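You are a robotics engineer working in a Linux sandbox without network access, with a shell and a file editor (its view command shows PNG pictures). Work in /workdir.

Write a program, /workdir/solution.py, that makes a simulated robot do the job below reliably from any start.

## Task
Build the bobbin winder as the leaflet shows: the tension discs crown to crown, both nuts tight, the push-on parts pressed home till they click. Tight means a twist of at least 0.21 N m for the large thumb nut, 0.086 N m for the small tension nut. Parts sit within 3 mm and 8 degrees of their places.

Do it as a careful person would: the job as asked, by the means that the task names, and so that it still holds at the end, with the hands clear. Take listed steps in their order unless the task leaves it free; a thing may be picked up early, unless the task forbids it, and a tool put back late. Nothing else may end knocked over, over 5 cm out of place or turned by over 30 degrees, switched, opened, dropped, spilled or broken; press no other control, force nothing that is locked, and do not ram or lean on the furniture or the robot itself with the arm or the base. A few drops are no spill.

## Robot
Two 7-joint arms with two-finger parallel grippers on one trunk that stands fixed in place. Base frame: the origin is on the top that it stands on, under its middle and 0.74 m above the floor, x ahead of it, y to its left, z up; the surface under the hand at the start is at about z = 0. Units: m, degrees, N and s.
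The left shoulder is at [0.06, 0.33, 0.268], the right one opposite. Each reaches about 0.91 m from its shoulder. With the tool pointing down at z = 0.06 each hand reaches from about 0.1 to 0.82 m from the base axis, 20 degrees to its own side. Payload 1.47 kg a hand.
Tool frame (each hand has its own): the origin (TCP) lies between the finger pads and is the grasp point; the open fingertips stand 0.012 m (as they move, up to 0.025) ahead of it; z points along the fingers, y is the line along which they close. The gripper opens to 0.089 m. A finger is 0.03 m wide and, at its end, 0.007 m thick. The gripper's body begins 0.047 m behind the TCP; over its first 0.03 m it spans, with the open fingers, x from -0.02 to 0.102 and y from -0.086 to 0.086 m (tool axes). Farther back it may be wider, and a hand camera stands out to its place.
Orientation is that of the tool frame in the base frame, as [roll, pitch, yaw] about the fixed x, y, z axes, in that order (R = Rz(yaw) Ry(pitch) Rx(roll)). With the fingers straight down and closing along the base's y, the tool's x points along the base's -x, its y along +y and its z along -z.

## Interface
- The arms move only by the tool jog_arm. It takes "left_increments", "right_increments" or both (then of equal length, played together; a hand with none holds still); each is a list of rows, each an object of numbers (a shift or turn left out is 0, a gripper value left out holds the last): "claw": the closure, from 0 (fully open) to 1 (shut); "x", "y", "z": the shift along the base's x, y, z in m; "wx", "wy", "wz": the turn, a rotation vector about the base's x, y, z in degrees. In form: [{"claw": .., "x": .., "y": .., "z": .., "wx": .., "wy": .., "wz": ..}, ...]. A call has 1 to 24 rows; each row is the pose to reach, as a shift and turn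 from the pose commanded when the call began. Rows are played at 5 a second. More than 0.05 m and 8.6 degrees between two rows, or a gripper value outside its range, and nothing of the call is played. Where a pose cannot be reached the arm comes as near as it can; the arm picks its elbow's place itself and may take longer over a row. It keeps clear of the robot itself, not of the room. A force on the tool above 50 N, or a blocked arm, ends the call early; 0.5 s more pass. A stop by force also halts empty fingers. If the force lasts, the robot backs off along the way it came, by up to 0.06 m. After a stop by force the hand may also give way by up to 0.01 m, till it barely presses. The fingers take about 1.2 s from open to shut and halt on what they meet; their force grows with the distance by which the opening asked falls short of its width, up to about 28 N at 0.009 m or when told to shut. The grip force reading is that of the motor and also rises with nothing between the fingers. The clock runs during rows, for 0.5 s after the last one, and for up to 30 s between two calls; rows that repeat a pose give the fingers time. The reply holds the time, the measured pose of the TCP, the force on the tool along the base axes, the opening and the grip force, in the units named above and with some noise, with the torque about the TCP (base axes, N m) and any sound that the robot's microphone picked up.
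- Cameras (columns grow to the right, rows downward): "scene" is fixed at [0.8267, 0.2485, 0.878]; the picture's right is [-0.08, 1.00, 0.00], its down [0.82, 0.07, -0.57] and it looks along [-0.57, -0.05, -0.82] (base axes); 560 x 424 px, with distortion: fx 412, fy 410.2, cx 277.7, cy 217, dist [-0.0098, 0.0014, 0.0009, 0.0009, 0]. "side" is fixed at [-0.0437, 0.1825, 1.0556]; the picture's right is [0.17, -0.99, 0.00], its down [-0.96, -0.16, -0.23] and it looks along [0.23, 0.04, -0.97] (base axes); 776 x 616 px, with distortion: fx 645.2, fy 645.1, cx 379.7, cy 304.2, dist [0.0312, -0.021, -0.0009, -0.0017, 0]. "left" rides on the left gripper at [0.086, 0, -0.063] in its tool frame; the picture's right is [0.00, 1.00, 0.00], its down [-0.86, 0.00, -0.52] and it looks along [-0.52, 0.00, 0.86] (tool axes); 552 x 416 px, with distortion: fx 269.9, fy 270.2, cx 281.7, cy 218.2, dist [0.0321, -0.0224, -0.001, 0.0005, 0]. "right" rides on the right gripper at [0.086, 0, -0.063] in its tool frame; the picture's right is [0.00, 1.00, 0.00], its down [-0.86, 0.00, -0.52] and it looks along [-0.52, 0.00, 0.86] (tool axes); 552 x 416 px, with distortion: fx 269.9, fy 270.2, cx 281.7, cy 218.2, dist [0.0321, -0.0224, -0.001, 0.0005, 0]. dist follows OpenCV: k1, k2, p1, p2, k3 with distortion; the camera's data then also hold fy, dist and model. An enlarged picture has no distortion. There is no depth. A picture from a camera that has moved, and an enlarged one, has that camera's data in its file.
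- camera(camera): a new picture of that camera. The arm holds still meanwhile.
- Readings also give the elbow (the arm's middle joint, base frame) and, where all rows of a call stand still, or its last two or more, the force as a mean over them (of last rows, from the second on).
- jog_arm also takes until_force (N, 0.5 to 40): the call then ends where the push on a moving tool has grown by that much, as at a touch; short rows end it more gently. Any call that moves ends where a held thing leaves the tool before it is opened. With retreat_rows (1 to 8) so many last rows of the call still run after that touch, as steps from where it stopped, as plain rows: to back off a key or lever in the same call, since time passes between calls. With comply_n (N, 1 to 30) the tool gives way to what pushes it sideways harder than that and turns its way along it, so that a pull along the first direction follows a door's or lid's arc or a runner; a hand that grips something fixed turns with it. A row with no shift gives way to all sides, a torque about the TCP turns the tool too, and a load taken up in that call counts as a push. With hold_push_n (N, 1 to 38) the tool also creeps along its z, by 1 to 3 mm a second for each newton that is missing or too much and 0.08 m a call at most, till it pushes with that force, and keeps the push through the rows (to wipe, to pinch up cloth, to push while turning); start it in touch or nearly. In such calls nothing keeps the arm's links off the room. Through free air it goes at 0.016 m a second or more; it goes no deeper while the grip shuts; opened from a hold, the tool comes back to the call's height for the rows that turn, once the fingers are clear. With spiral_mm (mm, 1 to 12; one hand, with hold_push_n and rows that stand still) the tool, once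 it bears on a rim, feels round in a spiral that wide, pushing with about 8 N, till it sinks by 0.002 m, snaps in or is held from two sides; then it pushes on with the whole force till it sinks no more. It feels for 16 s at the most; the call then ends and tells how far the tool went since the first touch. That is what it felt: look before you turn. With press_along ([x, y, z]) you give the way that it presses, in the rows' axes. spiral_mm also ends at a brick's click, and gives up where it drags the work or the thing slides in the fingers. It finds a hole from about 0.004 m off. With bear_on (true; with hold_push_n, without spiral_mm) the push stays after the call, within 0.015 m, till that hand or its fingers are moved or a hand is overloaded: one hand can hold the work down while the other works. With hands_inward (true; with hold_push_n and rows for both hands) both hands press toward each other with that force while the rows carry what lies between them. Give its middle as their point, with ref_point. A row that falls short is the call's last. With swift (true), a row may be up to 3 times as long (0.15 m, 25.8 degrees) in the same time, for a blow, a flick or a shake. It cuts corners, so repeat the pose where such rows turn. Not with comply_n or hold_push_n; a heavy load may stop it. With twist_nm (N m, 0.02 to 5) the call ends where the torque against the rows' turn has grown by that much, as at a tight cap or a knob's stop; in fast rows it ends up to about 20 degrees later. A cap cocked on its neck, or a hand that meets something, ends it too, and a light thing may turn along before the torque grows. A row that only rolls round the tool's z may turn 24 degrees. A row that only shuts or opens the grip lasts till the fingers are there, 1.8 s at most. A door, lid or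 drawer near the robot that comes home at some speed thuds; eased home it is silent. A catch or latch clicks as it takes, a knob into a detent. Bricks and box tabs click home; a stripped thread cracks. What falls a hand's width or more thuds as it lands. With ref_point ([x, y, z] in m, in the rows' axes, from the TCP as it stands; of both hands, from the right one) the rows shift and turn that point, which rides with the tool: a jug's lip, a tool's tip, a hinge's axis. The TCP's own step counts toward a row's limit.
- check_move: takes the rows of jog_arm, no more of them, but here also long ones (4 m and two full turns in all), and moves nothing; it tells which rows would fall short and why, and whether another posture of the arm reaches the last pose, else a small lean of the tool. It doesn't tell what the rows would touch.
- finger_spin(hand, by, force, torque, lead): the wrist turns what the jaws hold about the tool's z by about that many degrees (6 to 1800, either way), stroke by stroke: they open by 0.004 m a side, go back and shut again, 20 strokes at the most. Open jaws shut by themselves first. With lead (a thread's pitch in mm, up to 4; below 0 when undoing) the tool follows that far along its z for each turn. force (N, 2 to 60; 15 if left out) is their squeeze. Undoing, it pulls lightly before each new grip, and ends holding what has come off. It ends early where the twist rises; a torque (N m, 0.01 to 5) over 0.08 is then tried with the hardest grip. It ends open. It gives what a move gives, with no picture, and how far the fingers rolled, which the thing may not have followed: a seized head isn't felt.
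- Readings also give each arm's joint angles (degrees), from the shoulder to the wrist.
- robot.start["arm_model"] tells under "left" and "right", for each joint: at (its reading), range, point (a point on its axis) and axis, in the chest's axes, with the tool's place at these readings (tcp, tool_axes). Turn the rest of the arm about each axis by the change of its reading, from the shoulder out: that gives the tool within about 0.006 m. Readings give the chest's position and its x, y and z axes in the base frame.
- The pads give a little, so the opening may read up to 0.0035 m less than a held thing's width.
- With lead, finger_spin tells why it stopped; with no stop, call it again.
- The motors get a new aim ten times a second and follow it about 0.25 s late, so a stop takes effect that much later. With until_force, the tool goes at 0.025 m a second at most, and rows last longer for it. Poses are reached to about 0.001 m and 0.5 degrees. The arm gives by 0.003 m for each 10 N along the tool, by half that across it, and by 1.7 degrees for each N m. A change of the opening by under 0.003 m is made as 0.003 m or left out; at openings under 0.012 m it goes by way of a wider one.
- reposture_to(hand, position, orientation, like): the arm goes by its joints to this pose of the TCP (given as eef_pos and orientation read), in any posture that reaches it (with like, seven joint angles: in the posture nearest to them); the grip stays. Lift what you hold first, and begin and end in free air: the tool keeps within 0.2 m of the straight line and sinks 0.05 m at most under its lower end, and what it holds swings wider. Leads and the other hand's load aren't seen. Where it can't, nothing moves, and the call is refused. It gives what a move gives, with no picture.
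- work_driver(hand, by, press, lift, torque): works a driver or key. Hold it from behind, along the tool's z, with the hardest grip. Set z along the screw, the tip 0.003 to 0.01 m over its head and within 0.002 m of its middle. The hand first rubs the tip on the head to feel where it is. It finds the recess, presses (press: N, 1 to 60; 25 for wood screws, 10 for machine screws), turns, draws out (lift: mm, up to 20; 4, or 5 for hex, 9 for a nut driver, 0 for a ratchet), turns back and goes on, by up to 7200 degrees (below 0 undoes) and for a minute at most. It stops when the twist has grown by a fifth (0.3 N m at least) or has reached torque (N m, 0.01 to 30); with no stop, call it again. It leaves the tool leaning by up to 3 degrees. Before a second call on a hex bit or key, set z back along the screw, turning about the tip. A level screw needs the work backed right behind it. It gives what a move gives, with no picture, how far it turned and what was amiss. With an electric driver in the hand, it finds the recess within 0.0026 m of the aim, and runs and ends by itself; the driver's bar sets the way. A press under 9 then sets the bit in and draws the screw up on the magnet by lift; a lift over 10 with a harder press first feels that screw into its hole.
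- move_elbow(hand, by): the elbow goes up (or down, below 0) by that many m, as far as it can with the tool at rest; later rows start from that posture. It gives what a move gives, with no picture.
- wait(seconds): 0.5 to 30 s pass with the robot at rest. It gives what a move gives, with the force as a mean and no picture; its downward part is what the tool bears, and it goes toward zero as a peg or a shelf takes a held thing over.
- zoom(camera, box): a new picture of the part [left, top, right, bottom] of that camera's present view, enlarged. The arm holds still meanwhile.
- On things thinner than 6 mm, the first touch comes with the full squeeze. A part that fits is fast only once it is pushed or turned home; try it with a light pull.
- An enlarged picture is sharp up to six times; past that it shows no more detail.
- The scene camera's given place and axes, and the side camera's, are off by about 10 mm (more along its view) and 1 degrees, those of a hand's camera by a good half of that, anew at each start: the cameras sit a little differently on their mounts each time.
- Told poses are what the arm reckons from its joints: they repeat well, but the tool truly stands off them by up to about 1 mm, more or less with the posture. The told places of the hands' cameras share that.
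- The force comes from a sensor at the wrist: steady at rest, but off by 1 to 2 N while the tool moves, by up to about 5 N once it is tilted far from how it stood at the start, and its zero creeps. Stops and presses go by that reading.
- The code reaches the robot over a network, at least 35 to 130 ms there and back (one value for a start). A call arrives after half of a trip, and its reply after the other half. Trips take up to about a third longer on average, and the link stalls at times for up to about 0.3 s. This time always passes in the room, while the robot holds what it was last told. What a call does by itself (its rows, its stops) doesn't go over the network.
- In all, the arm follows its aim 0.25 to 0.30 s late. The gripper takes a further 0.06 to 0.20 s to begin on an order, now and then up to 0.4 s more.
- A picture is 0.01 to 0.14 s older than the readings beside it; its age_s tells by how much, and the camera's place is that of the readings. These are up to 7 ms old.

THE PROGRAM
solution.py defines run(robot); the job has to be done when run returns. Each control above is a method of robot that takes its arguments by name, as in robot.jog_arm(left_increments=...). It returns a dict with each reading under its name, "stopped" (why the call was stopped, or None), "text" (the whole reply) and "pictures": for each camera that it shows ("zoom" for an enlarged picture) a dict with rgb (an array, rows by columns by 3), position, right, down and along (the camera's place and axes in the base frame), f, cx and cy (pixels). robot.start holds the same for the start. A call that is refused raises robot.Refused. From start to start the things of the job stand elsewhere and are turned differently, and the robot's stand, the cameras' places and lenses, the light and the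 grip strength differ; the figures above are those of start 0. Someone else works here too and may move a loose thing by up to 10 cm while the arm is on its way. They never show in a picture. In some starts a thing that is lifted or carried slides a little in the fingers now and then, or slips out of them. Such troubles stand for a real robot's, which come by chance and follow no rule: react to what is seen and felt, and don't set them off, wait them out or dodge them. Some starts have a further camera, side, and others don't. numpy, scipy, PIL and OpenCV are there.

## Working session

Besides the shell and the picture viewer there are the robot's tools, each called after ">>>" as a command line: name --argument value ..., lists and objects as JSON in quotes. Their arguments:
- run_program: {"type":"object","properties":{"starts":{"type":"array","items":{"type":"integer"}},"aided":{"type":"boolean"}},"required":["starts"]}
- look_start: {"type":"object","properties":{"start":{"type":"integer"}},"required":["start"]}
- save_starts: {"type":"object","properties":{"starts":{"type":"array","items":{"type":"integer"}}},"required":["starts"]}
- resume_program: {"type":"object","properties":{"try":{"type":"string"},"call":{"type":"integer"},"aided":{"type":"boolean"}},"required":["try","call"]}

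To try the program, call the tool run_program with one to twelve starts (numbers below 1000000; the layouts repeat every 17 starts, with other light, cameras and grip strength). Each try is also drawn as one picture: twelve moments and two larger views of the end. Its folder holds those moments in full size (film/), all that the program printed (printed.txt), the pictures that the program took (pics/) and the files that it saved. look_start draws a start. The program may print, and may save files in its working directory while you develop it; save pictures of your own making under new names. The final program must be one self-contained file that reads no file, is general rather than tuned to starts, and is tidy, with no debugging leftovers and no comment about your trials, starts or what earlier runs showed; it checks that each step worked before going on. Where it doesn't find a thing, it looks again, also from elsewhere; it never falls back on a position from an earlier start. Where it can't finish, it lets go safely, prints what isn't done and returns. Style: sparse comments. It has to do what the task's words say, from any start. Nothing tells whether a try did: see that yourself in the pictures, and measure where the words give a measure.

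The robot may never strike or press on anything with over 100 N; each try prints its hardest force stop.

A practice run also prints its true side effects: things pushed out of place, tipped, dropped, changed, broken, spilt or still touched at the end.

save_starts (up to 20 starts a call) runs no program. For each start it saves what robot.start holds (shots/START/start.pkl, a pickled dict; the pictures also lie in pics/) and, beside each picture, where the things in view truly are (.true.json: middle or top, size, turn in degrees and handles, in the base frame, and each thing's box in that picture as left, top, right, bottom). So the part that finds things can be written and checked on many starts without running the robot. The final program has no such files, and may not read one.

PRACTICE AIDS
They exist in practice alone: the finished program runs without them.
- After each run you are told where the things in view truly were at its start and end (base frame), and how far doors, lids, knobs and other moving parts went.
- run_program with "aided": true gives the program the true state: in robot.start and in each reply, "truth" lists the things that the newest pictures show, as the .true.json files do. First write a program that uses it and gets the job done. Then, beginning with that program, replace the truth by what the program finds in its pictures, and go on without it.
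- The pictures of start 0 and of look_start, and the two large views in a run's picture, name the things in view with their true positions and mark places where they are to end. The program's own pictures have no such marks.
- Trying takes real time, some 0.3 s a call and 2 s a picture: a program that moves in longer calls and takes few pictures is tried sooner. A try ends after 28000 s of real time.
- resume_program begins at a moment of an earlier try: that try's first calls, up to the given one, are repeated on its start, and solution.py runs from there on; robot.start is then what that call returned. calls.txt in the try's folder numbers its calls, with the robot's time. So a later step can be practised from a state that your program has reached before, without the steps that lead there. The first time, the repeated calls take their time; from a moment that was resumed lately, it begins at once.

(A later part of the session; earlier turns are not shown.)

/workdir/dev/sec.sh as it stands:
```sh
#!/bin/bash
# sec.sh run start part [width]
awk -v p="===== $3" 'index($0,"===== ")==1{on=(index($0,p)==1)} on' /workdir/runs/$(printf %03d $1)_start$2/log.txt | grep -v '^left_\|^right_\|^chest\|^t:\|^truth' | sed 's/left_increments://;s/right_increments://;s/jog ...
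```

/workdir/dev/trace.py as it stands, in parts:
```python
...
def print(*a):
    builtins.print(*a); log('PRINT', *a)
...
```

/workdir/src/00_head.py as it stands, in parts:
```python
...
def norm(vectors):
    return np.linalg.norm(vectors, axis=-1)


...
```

```bash
cd /workdir; cat runs/022_start4/solution.py | head -60; dev/sec.sh 18 4 wheel 200 | head -120
```

```text
import numpy as np
def run(robot):
    def jog(d, **k):
        n = int(np.linalg.norm(d) / .03) + 1
        return robot.jog_arm(right_increments=[dict(zip('xyz', map(float, d * min(i / n, 1)))) for i in range(1, n + 2)], **k)
    def to(p):
        r = robot.wait(seconds=.5); jog(np.array(p) / 1000 - r['right_eef_pos'])
    def probe(angle, z):
        u = np.array([np.cos(np.radians(angle)), np.sin(np.radians(angle)), 0]); p = np.array([60, 330, z + 36.3]) + 140 * u
        to(p)
        r = robot.jog_arm(right_increments=[dict(x=-.002 * k * u[0], y=-.002 * k * u[1]) for k in range(1, 15)], until_force=3)
        print(angle, z, bool(r['stopped']), r['right_eef_pos'], round(np.linalg.norm(1000 * np.array(r['right_eef_pos'][:2]) - [60, 330]) - 55, 1), r['right_contact_force']); to(p)
    to((125, 205, 107)); to((195, 260, 107))
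    for z in (70, 50, 40, 32, 26, 20, 14): probe(-28, z)
    for z in (14, 20, 30, 50, 70): probe(0, z)
    for a in (-15, -28, -40, -50): probe(a, 70)
===== wheel 350.0 56.610013226
 [356.0] reposture_to hand:left like:[37, -73, -28, 139, -29, 109, -42] -> [233. 430.4 330. ] w27.7 F [-0.4 0. 0.1] dq 2.0 | 
 [359.0] reposture_to hand:right like:[69, 14, 0, 121, 0, 45, 9] -> [236.5 133.5 104.7] w36.1 F [-0.3 0. -0.6] dq 2.0 | 
 [360.3] jog 2r:claw=0.52 -> [236.5 133.5 104.6] w42.8 F [-0.2 0. -0.8] | 
 [361.4] wait seconds:0.5 -> [236.5 133.5 104.6] w42.8 F [-0.3 0.1 -0.7] | 
 view 105 right at [236. 134. 6.] 143.0
 seen [236. 134. 6.] [('wheel', 729, 0.88, 0, [237.2, 132.1, 5.5])]
 crank False [ 9.5 0.74 -0.02] (0.8428296919662158, 58.13185608623121)
PICK wheel right cost 4.0 lean 0 off [ 0.6 -1.53 0.01] [-0.01 0.01 18.3 ] grip [-0. 0. 36.35]
 [367.1] reposture_to hand:right like:[69, 14, 0, 121, 0, 45, -7] -> [236. 132.4 104.5] w42.8 F [-0.3 -0.2 -0.5] dq 1.0 | 
 [368.2] jog 2r:claw=0.52 -> [236.1 132.4 104.5] w42.8 F [-0.3 -0.2 -0.6] | 
 [369.3] wait seconds:0.5 -> [236.1 132.4 104.5] w42.8 F [-0.3 -0.3 -0.4] | 
 view 106 right at [237. 132. 6.] 143.0
 seen [237. 132. 6.] [('wheel', 758, 0.91, 0, [237.2, 132.0, 5.5])]
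 crank False [9.55 0.91 0.03] (0.9169902500445143, 58.13185608623121)
PICK wheel right cost 3.2 lean 0 off [-0.06 -0.23 -0. ] [ 0. -0. 0.32] grip [-0. 0. 36.35]
 [370.7] jog 2r:x=-0.06 y=-0.23 z=-49.30 wx=0.00 wy=-0.00 wz=0.32 -> [236.8 132.3 55.1] w42.8 F [-0.3 -0.2 -0.4] | 
 [372.3] jog 4r:z=-15.70 until_force:4 -> [236.3 132.2 39. ] w42.8 F [ 0.2 -0.2 -0.4] | 
 [373.6] jog 3r:z=-3.00 until_force:3 -> [236.4 132.3 36.7] w42.8 F [-0.3 -0.4 -0.5] | 
 [375.8] jog 3r:claw=1.00 -> [236.3 132.2 36.6] w31.1 F [-0.6 -0.6 0.3] | 
 [376.9] wait seconds:0.5 -> [236.3 132.2 36.5] w31.1 F [-0.4 -0.3 -0.4] | 
 view 107 right at [236. 132. 6.] 132.0
GRIP wheel rest firm [-0.05 0.46 -0.32 -0.17 -0.56 0.38] 0.60 free [ 0.99 -0.05 -1.64 0.12 0.17 -0.22] 0.88
 truth-est (tool axes) drive wheel [ 0.74 -0.52 -2. ] 0 0
 [378.1] jog 2r:z=6.00 -> [236.5 132.1 41.2] w31.1 F [-0.2 -0.5 -3.2] | 
 [379.3] jog 2r:z=62.00 -> [236.6 131.6 104.3] w31.1 F [-0.1 -0.5 -2.9] | 
 [381.7] reposture_to hand:left like:[84, -52, -33, 115, -27, 110, -52] -> [321.1 260.2 420.7] w27.7 F [-0.1 -0.2 0. ] dq 3.0 | 
 [384.8] reposture_to hand:right like:[84, 24, 0, 106, -1, 50, 108] -> [115.3 219. 106.4] w31.1 F [ 0. -4.9 -1.3] dq 0.0 | 
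 [386.0] wait seconds:0.5 -> [115.4 219. 106.4] w31.1 F [-0.2 -4.3 -1.6] | 
 view 108 right at [115. 219. 76.] 132.0
GRIP wheel firm [ 0.06 -0.09 -0.17 0.16 -0.83 0.24] 0.60 free [-0.1 -0.6 -0.02 0.43 -0.87 -0.43] 0.84
 truth-est (tool axes) drive wheel [ 0.73 0.31 -1.77] 0 0
 view 109 right at [115. 220. 37.] 34
HOME wheel [0. 0.] 0.00 0
 view 110 right at [115. 220. 37.] 140
 common shift [ 0.65 -0.26 0.08]
 [388.1] jog 1r:x=0.19 y=-0.06 z=-22.09 wx=-0.48 wy=-0.70 wz=0.23 -> [115. 219.6 85.1] w30.8 F [ 0.7 -5.2 -1.2] | 
 ease h 29.57 off [ 1.18 -0.53] F [0. 0. 0.] drift [0. 0.] rot [-0.15 0.17 0.08] w 30.8 
 [389.2] jog 2r:x=0.26 y=0.59 z=-2.00 -> [116.1 219.7 83.6] w30.8 F [ 0.7 -6.6 0.2] | 
 ease h 28.07 off [1.15 0.54] F [ 0. -1.4 1.4] drift [0.26 0.59] rot [-0.24 0.21 0.18] w 30.8 
 [390.3] jog 2r:x=-0.30 y=0.09 z=-2.00 wx=-0.07 wy=0.01 wz=-0.00 -> [116.6 219.9 82.3] w30.8 F [ 1.9 -7. 0.9] | 
 ease h 26.77 off [0.92 1.13] F [ 1.2 -1.8 2.1] drift [-0.01 1. ] rot [-0.19 0.08 -0.02] w 30.8 
 [391.3] jog 2r:x=-0.43 y=0.08 z=-2.00 wx=-0.03 wy=0.00 wz=-0.00 -> [116.8 220. 80.2] w30.8 F [ 2.1 -7. 1. ] | 
 ease h 24.67 off [0.82 1.33] F [ 1.4 -1.8 2.2] drift [-0.43 1.24] rot [-0.19 0.08 -0.02] w 30.8 
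 [392.3] jog 2r:x=-0.50 y=0.17 z=-2.00 wx=-0.00 wy=0.00 wz=-0.00 -> [115.7 219.8 77.9] w30.8 F [ 2.1 -7. 0.6] | 
 ease h 22.37 off [1.01 0.23] F [ 1.4 -1.8 1.8] drift [-0.93 1.43] rot [-0.19 0.08 -0.02] w 30.8 
 [393.3] jog 2r:x=0.06 y=0.38 z=-2.00 wx=0.02 wy=-0.00 wz=0.00 -> [115.8 219.9 77.4] w30.8 F [ 1.5 -9. 3.7] | 
 ease h 21.87 off [0.89 0.27] F [ 0.8 -3.8 4.9] drift [-0.88 1.72] rot [-0.15 0.17 -0.02] w 30.8 stuck
 [394.4] jog 2r:x=-0.14 y=-1.24 z=-1.50 wx=-0.27 wy=0.03 wz=-0.00 -> [116. 219.6 77.4] w30.8 F [ 1.8 -8.5 5.5] | 
 ease h 21.87 off [1.13 0.49] F [ 1.1 -3.3 6.7] drift [-0.92 1.7 ] rot [-0.06 0.14 -0.02] w 30.8 stuck
 [395.4] jog 2r:x=-0.18 y=-0.27 z=-1.50 wx=-0.09 wy=0.03 wz=3.00 -> [115.8 219.8 77.6] w30.5 F [ 1.3 -9.5 7.9] | 
 ease h 22.07 off [0.94 0.38] F [ 0.6 -4.3 9.1] drift [-1.04 1.87] rot [-0.1 0.04 2.28] w 30.5 stuck
 [396.4] jog 2r:x=-0.10 y=-0.54 z=-1.49 wx=-0.12 wy=-0.04 wz=-6.00 -> [113.6 219.7 77.3] w30.5 F [ 0. -12.5 11.3] | 
 ease h 21.78 off [ 1.23 -1.81] F [-0.7 -7.3 12.5] drift [-1.16 1.82] rot [-0.36 -0.06 -1.82] w 30.5 stuck
 [397.4] jog 2r:x=0.69 y=-1.08 z=-1.49 wx=-0.16 wy=0.08 wz=6.00 -> [113.7 220.3 77.5] w30.5 F [-2. -9. 11.6] | 
 ease h 21.98 off [ 0.72 -1.84] F [-2.7 -3.8 12.8] drift [-0.34 1.57] rot [-0.56 0.23 1.97] w 30.5 stuck
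 [398.4] jog 2r:x=0.65 y=-0.10 z=-1.49 wx=-0.02 wy=-0.08 wz=-6.00 -> [112.7 220.1 77.4] w30.5 F [-2.5 -9.9 13.9] | 
 ease h 21.87 off [ 0.71 -2.79] F [-3.2 -4.7 15.1] drift [0.26 1.48] rot [-0.19 0.09 -1.62] w 30.5 stuck
 [399.5] jog 2r:x=0.90 y=-0.78 z=-1.49 wx=-0.10 wy=0.09 wz=6.00 -> [113.2 220.5 77.1] w30.5 F [-3.9 -7.9 14.7] | 
 ease h 21.57 off [ 0.27 -2.44] F [-4.6 -2.7 15.9] drift [1.27 1.27] rot [-0.17 0.39 2.18] w 30.5 stuck
 [400.5] jog 2r:x=0.72 y=-0.31 z=-1.49 wx=-0.05 wy=-0.09 wz=-6.00 -> [112.1 220.3 76.9] w30.5 F [ -4.5 -11.2 17.3] | 
 ease h 21.37 off [ 0.48 -3.45] F [-5.2 -6. 18.5] drift [1.93 1.09] rot [-0.15 0.18 -1.42] w 30.5 stuck
 [401.5] jog 2r:x=0.95 y=-1.11 z=-1.49 wx=-0.12 wy=0.11 wz=6.00 -> [113.2 220.3 76.9] w30.5 F [-6.5 -8.6 19.2] | 
 ease h 21.37 off [ 0.31 -2.51] F [-7.2 -3.4 20.4] drift [3. 0.62] rot [0.09 0.5 2.38] w 30.5 stuck
 [402.5] jog 2r:x=0.03 y=-0.62 z=-1.48 wx=-0.10 wy=-0.10 wz=-6.00 -> [112.2 220.4 77. ] w30.5 F [-6.6 -8.5 20.1] | 
 ease h 21.47 off [ 0.36 -3.55] F [-7.3 -3.3 21.3] drift [3. 0.37] rot [-0.12 0.49 -1.52] w 30.5 stuck
 [403.5] jog 2r:x=5.74 y=-4.92 z=-1.50 wx=-1.03 wy=-0.33 wz=4.52 -> [113.2 220.5 77. ] w30.5 F [-12.7 -0.7 19.5] | 
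 ease h 21.47 off [ 0.25 -2.51] F [-13.4 4.5 20.7] drift [3. 0.16] rot [-0.13 0.49 1.28] w 30.5 stuck
 [404.6] jog 2r:x=-0.28 y=0.86 z=-1.48 wx=0.02 wy=-0.12 wz=-6.00 -> [114. 220.3 76.8] w30.8 F [-10.3 -3.3 22.3] | 
 ease h 21.27 off [ 0.61 -1.9 ] F [-11. 1.9 23.5] drift [2.65 0.84] rot [-0.34 0.71 -2.82] w 30.8 stuck
 [405.6] jog 2r:x=-0.49 y=-0.15 z=-1.48 wx=-0.13 wy=0.14 wz=6.00 -> [114.7 219.9 76.8] w30.5 F [-9.9 -7.7 26.8] | 
 ease h 21.27 off [ 0.98 -1.06] F [-10.6 -2.5 28. ] drift [2.28 1.38] rot [-0.31 0.57 1.08] w 30.5 stuck
 [406.7] jog 2r:x=-0.76 y=-0.77 z=-1.48 wx=-0.24 wy=-0.12 wz=-6.00 -> [113.3 219.9 76.8] w30.8 F [-9.4 -5.9 26.9] | 
 ease h 21.27 off [ 0.97 -2.23] F [-10.1 -0.7 28.1] drift [1.53 1.57] rot [-0.28 0.13 -2.12] w 30.8 stuck
 [407.7] jog 2r:x=-0.17 y=0.33 z=-1.47 wx=0.01 wy=0.16 wz=6.00 -> [114.5 220.1 76.7] w30.5 F [-9.5 -8.7 31.3] | 
 ease h 21.17 off [ 0.77 -1.12] F [-10.2 -3.5 32.5] drift [1.43 1.98] rot [-0.3 0.34 0.98] w 30.5 stuck
 [408.9] jog 3r:x=0.60 y=6.91 z=7.12 wx=1.49 wy=-0.19 wz=-2.99 -> [114.5 220. 76.7] w30.5 F [ -8.9 -18.8 25.5] | 
EASED wheel h 21.17 way 23.9 lift 0.0 snaps 0
PRINT MISHAP 408.9 the wheel would not go on
 [409.7] jog 1r:z=30.82 -> [123.4 219.1 92.4] w30.5 F [ 0.4 0.3 -2.2] | 
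 [410.6] reposture_to hand:right like:[85, 24, 0, 106, -2, 51, 109] -> [115.3 219.5 106.7] w30.5 F [ 1.3 -2.3 -4. ] dq 1.0 | 
 [411.8] wait seconds:0.5 -> [115.2 219.6 106.8] w30.5 F [ 1.4 -2.4 -3.8] | 
 view 111 right at [116. 219. 76.] 132.0
GRIP wheel firm [ 0.81 -0.46 -0.77 -0.27 -0.02 -0.56] 0.79 free [ 0.02 -0.47 0.2 -0.23 -0.53 -0.53] 0.82
 truth-est (tool axes) drive wheel [ 0.24 -0.22 -1.2 ] 1 0
 view 112 right at [115. 220. 37.] 34
HOME wheel [0. 0.] 0.00 0
 view 113 right at [115. 220. 37.] 140
 common shift [ 0.54 -0.41 -0.02]
 [413.8] jog 1r:x=-1.24 y=0.11 z=-22.82 wx=0.25 wy=-0.14 wz=-0.55 -> [114.3 219.2 84.2] w30.5 F [ 1.2 -6. -2. ] | 
 ease h 29.58 off [2.09 0.85] F [0. 0. 0.] drift [0. 0.] rot [-0.38 -0.13 0.04] w 30.5 
 [414.8] jog 2r:x=-0.43 y=1.04 z=-2.00 -> [114.3 219.2 84.1] w30.5 F [ 2.3 -11.5 2.9] | 
 ease h 29.48 off [2.07 0.79] F [ 1.1 -5.5 4.9] drift [-0.43 1.04] rot [-0.34 -0.04 0.04] w 30.5 stuck
 [415.9] jog 2r:x=-0.39 y=-1.27 z=-1.50 wx=-0.35 wy=0.04 wz=-0.00 -> [114.4 219.1 83.2] w30.5 F [ 2.3 -7.9 1.4] | 
 ease h 28.58 off [2.25 0.92] F [ 1.1 -1.9 3.4] drift [-0.7 1.41] rot [-0.47 -0.09 -0.06] w 30.5 
 [416.9] jog 2r:x=-0.27 y=1.76 z=-2.00 wx=0.19 wy=-0.02 wz=0.00 -> [114.6 219.4 80.7] w30.5 F [ 3.5 -13.1 3.9] | 
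 ease h 26.08 off [2.09 1.13] F [ 2.3 -7.1 5.9] drift [-1.04 2.31] rot [-0.69 -0.1 -0.07] w 30.5 
 [417.9] jog 2r:x=-0.34 y=-0.38 z=-2.00 wx=-0.12 wy=0.01 wz=-0.00 -> [114.6 219.2 78.6] w30.5 F [ 4. -11. 3.1] | 
 ease h 23.98 off [2.24 1.15] F [ 2.8 -5. 5.1] drift [-1.33 2.5 ] rot [-0.6 -0.14 -0.17] w 30.5 
 [418.9] jog 2r:x=-0.23 y=0.68 z=-2.00 wx=0.04 wy=-0.00 wz=0.00 -> [114.7 219.3 77.5] w30.5 F [ 3. -12.3 4.8] | 
 ease h 22.88 off [2.19 1.23] F [ 1.8 -6.3 6.8] drift [-1.58 3. ] rot [-0.69 -0.1 -0.07] w 30.5 
 [419.9] jog 2r:x=-0.43 y=-0.39 z=-2.00 wx=-0.08 wy=0.01 wz=-0.00 -> [114.4 219.4 77.6] w30.5 F [ 3.4 -13.2 8.9] | 
 ease h 22.98 off [2.12 0.98] F [ 2.2 -7.2 10.9] drift [-1.98 3. ] rot [-0.73 -0.19 -0.37] w 30.5 stuck
 [420.9] jog 2r:x=-0.36 y=-1.53 z=-1.50 wx=-0.31 wy=0.06 wz=3.00 -> [114.1 219.7 77.7] w30.8 F [ 3.2 -12.8 9.4] | 
 ease h 23.08 off [1.81 0.69] F [ 2. -6.8 11.4] drift [-2.22 3. ] rot [-0.82 -0.17 1.93] w 30.8 stuck
 [421.9] jog 2r:x=-0.08 y=0.04 z=-1.50 wx=-0.03 wy=-0.07 wz=-6.00 -> [112.8 219.8 77.5] w30.5 F [ 2.4 -12.8 11.2] | 
 ease h 22.88 off [ 1.79 -0.66] F [ 1.2 -6.8 13.2] drift [-2.33 3. ] rot [-0.83 -0.15 -1.27] w 30.5 stuck
 [422.9] jog 2r:x=0.39 y=-0.57 z=-1.49 wx=-0.08 wy=0.08 wz=6.00 -> [114. 220.7 77.4] w30.8 F [ 2. -10.6 11.3] | 
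 ease h 22.78 off [0.67 0.53] F [ 0.8 -4.6 13.3] drift [-1.86 3. ] rot [-0.65 -0.03 3.23] w 30.8 stuck
 [423.9] jog 2r:x=-0.13 y=-0.08 z=-1.49 wx=-0.01 wy=-0.08 wz=-6.00 -> [112.2 220.3 76.9] w30.5 F [ 2.1 -13.8 15.4] | 
 ease h 22.27 off [ 1.04 -1.34] F [ 0.9 -7.8 17.4] drift [-2.03 2.78] rot [-0.43 0. -1.06] w 30.5 stuck
 [425.0] jog 2r:x=0.66 y=-1.50 z=-1.49 wx=-0.19 wy=0.11 wz=6.00 -> [112.2 220.7 76.9] w30.8 F [-0.1 -9.4 14.9] | 
 ease h 22.27 off [ 0.57 -1.37] F [-1.3 -3.4 16.9] drift [-1.26 2.37] rot [-0.48 0.12 3.03] w 30.8 stuck
 [426.0] jog 2r:x=0.58 y=0.15 z=-1.49 wx=0.01 wy=-0.10 wz=-6.00 -> [110.8 220.9 77.1] w30.5 F [ -1. -12.9 18.9] | 
 ease h 22.47 off [ 0.34 -2.76] F [-2.2 -6.9 20.9] drift [-0.73 2.25] rot [-0.3 0.05 -0.66] w 30.5 stuck
 [427.0] jog 2r:x=1.01 y=-1.71 z=-1.49 wx=-0.19 wy=0.13 wz=6.00 -> [110.8 221. 77.1] w30.8 F [-3. -7.4 18. ] | 
 ease h 22.47 off [ 0.06 -2.76] F [-4.2 -1.4 20. ] drift [0.39 1.6 ] rot [-0.17 0.1 3.24] w 30.8 stuck
 [428.1] jog 2r:x=3.63 y=-3.46 z=-1.50 wx=-0.94 wy=-0.05 wz=-6.25 -> [110.3 221.1 77. ] w30.5 F [-6.4 -1.5 17.5] | 
 ease h 22.36 off [ 0.14 -3.53] F [-7.6 4.5 19.5] drift [1.26 1.47] rot [-0.32 0.5 -0.56] w 30.5 stuck
 [429.1] jog 2r:x=0.82 y=0.58 z=-1.49 wx=0.04 wy=0.11 wz=6.00 -> [111.7 221. 76.6] w30.8 F [-7.7 -6.4 21.2] | 
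```

```bash
cd /workdir; cat > solution.py <<'EOF'
import numpy as np
def run(robot):
    def jog(d, **k):
        n = int(np.linalg.norm(d) / .03) + 1
        return robot.jog_arm(right_increments=[dict(zip('xyz', map(float, d * min(i / n, 1)))) for i in range(1, n + 2)], **k)
    aim = [np.array(robot.wait(seconds=.5)['right_eef_pos'])]
    def to(p):
        p = np.array(p) / 1000; r = jog(p - aim[0]); aim[0] = p; return r
    def probe(angle, z, radii):
        u = np.array([np.cos(np.radians(angle)), np.sin(np.radians(angle)), 0]); c = np.array([60, 330, z + 36.3])
        to(c + (radii[0] + 3) * u); rest = np.array(robot.wait(seconds=.5)['right_contact_force']); out = []
        for rad in radii:
            r = to(c + rad * u); p = 1000 * np.array(r['right_eef_pos']) - c; f = np.array(r['right_contact_force']) - rest
            if f @ u > 1: out.append(f"{p @ u - 55:.1f}/{p[2]:.1f}:{f @ u:.1f},{f[2]:.1f}")
            if f @ u > 5.5: break
        print(angle, z, ' '.join(out) or f'none to {p @ u - 55:.1f}'); to(c + (radii[0] + 3) * u)
    to((125, 205, 107)); to((195, 260, 107))
    for z in (60, 44, 40, 36, 33, 30, 27, 24, 21, 18, 15): probe(-20, z, np.arange(135, 122, -1.0))
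    for z in (60, 72, 80, 84, 88, 92, 96, 100): probe(-20, z, np.arange(135, 120, -1.0))
EOF
```

```text
(no output)
```

>>> resume_program --try "018_start4" --call 333

```text
start 4: the program ran to its end; ended at 683 s after 289 calls; force stops 0; side effects: bw wheel is still touched; picture: runs/025_start4/film.png
truly, at the start (base frame, m): axle bush middle [0.188, 0.417, 0.012], turned -44.0 degrees; drive wheel middle [0.237, 0.133, 0.013], turned 10.0 degrees; flat washer middle [0.08, -0.04, 0.021], turned -90.0 degrees; steel bobbin middle [0.239, 0.412, 0.006], turned -69.0 degrees; tension disc middle [0.08, -0.095, 0.022], turned -90.0 degrees; tension disc middle [0.08, -0.15, 0.022], turned -90.0 degrees; tension spring middle [0.161, -0.103, 0.019], turned -89.0 degrees; felt pad middle [0.135, -0.04, 0.022], turned -90.0 degrees; mint thread spool middle [0.29, -0.027, 0.028], turned -35.0 degrees; large thumb nut middle [-0.029, 0.277, 0.008], turned 19.0 degrees; crank knob middle [0.074, 0.455, 0.01], turned -31.0 degrees; rubber tyre middle [0.135, -0.15, 0.024], turned -90.0 degrees; small tension nut middle [0.261, 0.302, 0.006], turned -55.0 degrees; guide post middle [-0.048, -0.14, 0.007], turned 50.0 degrees; spool pin middle [0.19, -0.04, 0.047], turned -90.0 degrees; spool stopper middle [0.19, -0.15, 0.027], turned -90.0 degrees
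truly, at the end (base frame, m): axle bush middle [0.115, 0.22, 0.03], turned -118.0 degrees; drive wheel middle [0.201, 0.274, 0.113], turned -95.0 degrees; flat washer middle [0.08, -0.04, 0.021], turned -90.0 degrees; bobbin spindle middle [0.115, 0.15, 0.034], turned -176.0 degrees; steel bobbin middle [0.115, 0.15, 0.044], turned -174.0 degrees; tension disc middle [0.08, -0.095, 0.022], turned -90.0 degrees; tension disc middle [0.08, -0.15, 0.022], turned -90.0 degrees; tension spring middle [0.161, -0.103, 0.019], turned -89.0 degrees; felt pad middle [0.135, -0.04, 0.022], turned -90.0 degrees; mint thread spool middle [0.29, -0.027, 0.028], turned -35.0 degrees; large thumb nut middle [-0.029, 0.277, 0.008], turned 19.0 degrees; crank knob middle [0.074, 0.455, 0.01], turned -31.0 degrees; rubber tyre middle [0.115, 0.15, 0.023], turned -12.0 degrees; small tension nut middle [0.261, 0.302, 0.006], turned -55.0 degrees; guide post middle [-0.048, -0.14, 0.007], turned 50.0 degrees; spool pin middle [0.19, -0.04, 0.047], turned -90.0 degrees
-20 60 78.8/0.0:1.7,0.1 78.7/0.0:3.0,0.2 78.5/0.1:3.8,0.3 78.1/0.3:4.9,1.1 78.0/0.3:5.8,1.3
-20 44 78.6/0.9:1.8,0.1 78.6/0.6:3.6,1.5 78.3/0.7:4.3,0.8 78.2/0.7:5.3,0.8 78.2/0.7:5.4,1.1 78.1/0.7:6.4,1.4
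-20 40 78.7/0.5:1.3,0.0 78.6/0.5:2.2,0.4 78.6/0.5:3.2,0.3 78.3/0.6:4.5,0.9 78.1/0.5:5.4,1.2 77.9/0.6:6.5,1.4
-20 36 78.6/0.6:2.0,0.3 78.3/0.7:3.8,1.4 78.1/0.8:4.8,1.3 78.1/0.8:4.5,1.3 78.3/0.5:6.8,1.9
-20 33 78.5/0.7:2.7,0.3 78.7/0.4:3.4,1.3 78.6/0.5:4.0,0.8 78.1/0.5:4.8,0.1 77.9/0.5:6.0,1.0
-20 30 78.2/0.7:2.4,0.6 78.2/0.3:4.0,1.1 78.3/0.4:4.9,1.1 78.2/0.4:6.0,2.1
-20 27 78.2/0.5:2.1,0.4 78.0/0.6:3.4,0.4 78.3/0.7:4.9,1.0 78.1/0.7:5.5,1.0 78.2/0.5:6.8,2.5
-20 24 none to 72.7
-20 21 none to 72.9
-20 18 none to 73.7
-20 15 none to 74.4
-20 60 77.7/0.6:1.9,0.1 77.6/0.6:4.2,1.9 77.5/0.4:4.3,1.7 77.2/0.5:5.3,1.3 77.0/0.5:6.5,1.5
-20 72 77.7/0.3:1.9,0.1 77.7/0.6:3.9,0.6 77.5/0.7:5.1,1.0 77.4/0.7:5.4,1.3
-20 80 77.7/0.5:2.5,0.7 77.5/0.4:3.9,1.4 77.3/0.4:5.5,2.1
-20 84 77.7/0.5:2.5,0.1 77.5/0.6:3.7,0.3
-20 88 none to 76.4
-20 92 none to 77.8
-20 96 none to 77.6
-20 100 none to 79.0
```

```bash
cd /workdir; cat > solution.py <<'EOF'
import numpy as np
def run(robot):
    def jog(d, wz=0, **k):
        n = int(max(np.linalg.norm(d) / .03, abs(wz) / 8)) + 1
        return robot.jog_arm(right_increments=[dict(zip(('x', 'y', 'z', 'wz'), map(float, np.r_[d, wz] * min(i / n, 1)))) for i in range(1, n + 2)], **k)
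    aim = [np.array(robot.wait(seconds=.5)['right_eef_pos'])]
    def to(p, wz=0):
        p = np.array(p) / 1000; r = jog(p - aim[0], wz); aim[0] = p; return r
    def probe(angle, z, radii, wz):
        u = np.array([np.cos(np.radians(angle)), np.sin(np.radians(angle)), 0]); c = np.array([75.5, 330, z + 36.3])
        to(c + (radii[0] + 3) * u, wz); r = robot.wait(seconds=.5); rest = np.array(r['right_contact_force']); out = []
        for rad in radii:
            r = to(c + rad * u); p = 1000 * np.array(r['right_eef_pos']) - c; f = np.array(r['right_contact_force']) - rest
            if f @ u > .6: out.append(f"{p @ u:.2f}:{f @ u:.1f}")
            if f @ u > 2.2: break
        print(r['right_orientation'][2], ' '.join(out) or f'none to {p @ u:.1f}'); to(c + (radii[0] + 3) * u)
    to((115, 210, 107))
    for k in range(24): probe(-70.2, 66, np.arange(119.5, 110, -1.0), -22.5 if k == 0 else 2)
EOF
```

```text
(no output)
```

>>> resume_program --try "018_start4" --call 333

```text
start 4: the program ran to its end; ended at 707 s after 314 calls; force stops 0; side effects: bw wheel is still touched; picture: runs/026_start4/film.png
truly, at the start (base frame, m): axle bush middle [0.188, 0.417, 0.012], turned -44.0 degrees; drive wheel middle [0.237, 0.133, 0.013], turned 10.0 degrees; flat washer middle [0.08, -0.04, 0.021], turned -90.0 degrees; steel bobbin middle [0.239, 0.412, 0.006], turned -69.0 degrees; tension disc middle [0.08, -0.095, 0.022], turned -90.0 degrees; tension disc middle [0.08, -0.15, 0.022], turned -90.0 degrees; tension spring middle [0.161, -0.103, 0.019], turned -89.0 degrees; felt pad middle [0.135, -0.04, 0.022], turned -90.0 degrees; mint thread spool middle [0.29, -0.027, 0.028], turned -35.0 degrees; large thumb nut middle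 [-0.029, 0.277, 0.008], turned 19.0 degrees; crank knob middle [0.074, 0.455, 0.01], turned -31.0 degrees; rubber tyre middle [0.135, -0.15, 0.024], turned -90.0 degrees; small tension nut middle [0.261, 0.302, 0.006], turned -55.0 degrees; guide post middle [-0.048, -0.14, 0.007], turned 50.0 degrees; spool pin middle [0.19, -0.04, 0.047], turned -90.0 degrees; spool stopper middle [0.19, -0.15, 0.027], turned -90.0 degrees
truly, at the end (base frame, m): axle bush middle [0.115, 0.22, 0.03], turned -118.0 degrees; drive wheel middle [0.13, 0.195, 0.08], turned -64.0 degrees; flat washer middle [0.08, -0.04, 0.021], turned -90.0 degrees; bobbin spindle middle [0.115, 0.15, 0.034], turned -176.0 degrees; steel bobbin middle [0.115, 0.15, 0.044], turned -174.0 degrees; tension disc middle [0.08, -0.095, 0.022], turned -90.0 degrees; tension disc middle [0.08, -0.15, 0.022], turned -90.0 degrees; tension spring middle [0.161, -0.103, 0.019], turned -89.0 degrees; felt pad middle [0.135, -0.04, 0.022], turned -90.0 degrees; mint thread spool middle [0.29, -0.027, 0.028], turned -35.0 degrees; large thumb nut middle [-0.029, 0.277, 0.008], turned 19.0 degrees; crank knob middle [0.074, 0.455, 0.01], turned -31.0 degrees; rubber tyre middle [0.115, 0.15, 0.023], turned -12.0 degrees; small tension nut middle [0.261, 0.302, 0.006], turned -55.0 degrees; guide post middle [-0.048, -0.14, 0.007], turned 50.0 degrees; spool pin middle [0.19, -0.04, 0.047], turned -90.0 degrees
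-41.2 none to 121.4
-39.2 none to 122.7
-37.4 none to 122.8
-35.2 none to 123.4
-33.4 none to 123.7
-31.4 none to 124.4
-29.3 132.16:0.7 128.10:0.6 128.17:0.7
-27.3 none to 125.6
-25.3 none to 125.4
-23.1 none to 126.9
-21.4 132.50:0.7 127.37:0.6
-19.4 135.18:0.7 133.76:0.6 127.82:0.6
-17.1 none to 127.3
-15.1 none to 128.7
-13.2 none to 129.4
-11.5 none to 129.8
-9.3 none to 130.0
-7.2 none to 131.0
-5.2 none to 131.4
-3.1 136.17:0.9 134.63:0.8 134.72:0.7 133.40:0.7
-1.3 none to 132.6
0.7 none to 132.1
2.8 none to 132.7
4.8 none to 133.6
```

```bash
cd /workdir && ls && cat build.sh && wc -l src/*
```

```text
build.sh
dev
kin0.py
lib0.py
pics
runs
sheet.py
shots
solution.py
src
src_v1
start0
v
#!/bin/bash
# build.sh [extra dev files...]; with extras the #L lines become code, without they are stripped (final build)
cd /workdir
if [ $# -gt 0 ]; then cat src/[0-9]*.py "$@" | sed 's/#L //' > solution.py; else cat src/[0-9]*.py | grep -v '#L ' > solution.py; fi
python3 -m py_compile solution.py && wc -l solution.py; rm -rf __pycache__
    90 src/00_head.py
   344 src/10_vision.py
   443 src/20_arm.py
   129 src/30_kit.py
   187 src/40_find.py
   292 src/45_parts.py
   257 src/50_pick.py
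   335 src/60_job.py
  2077 total
```

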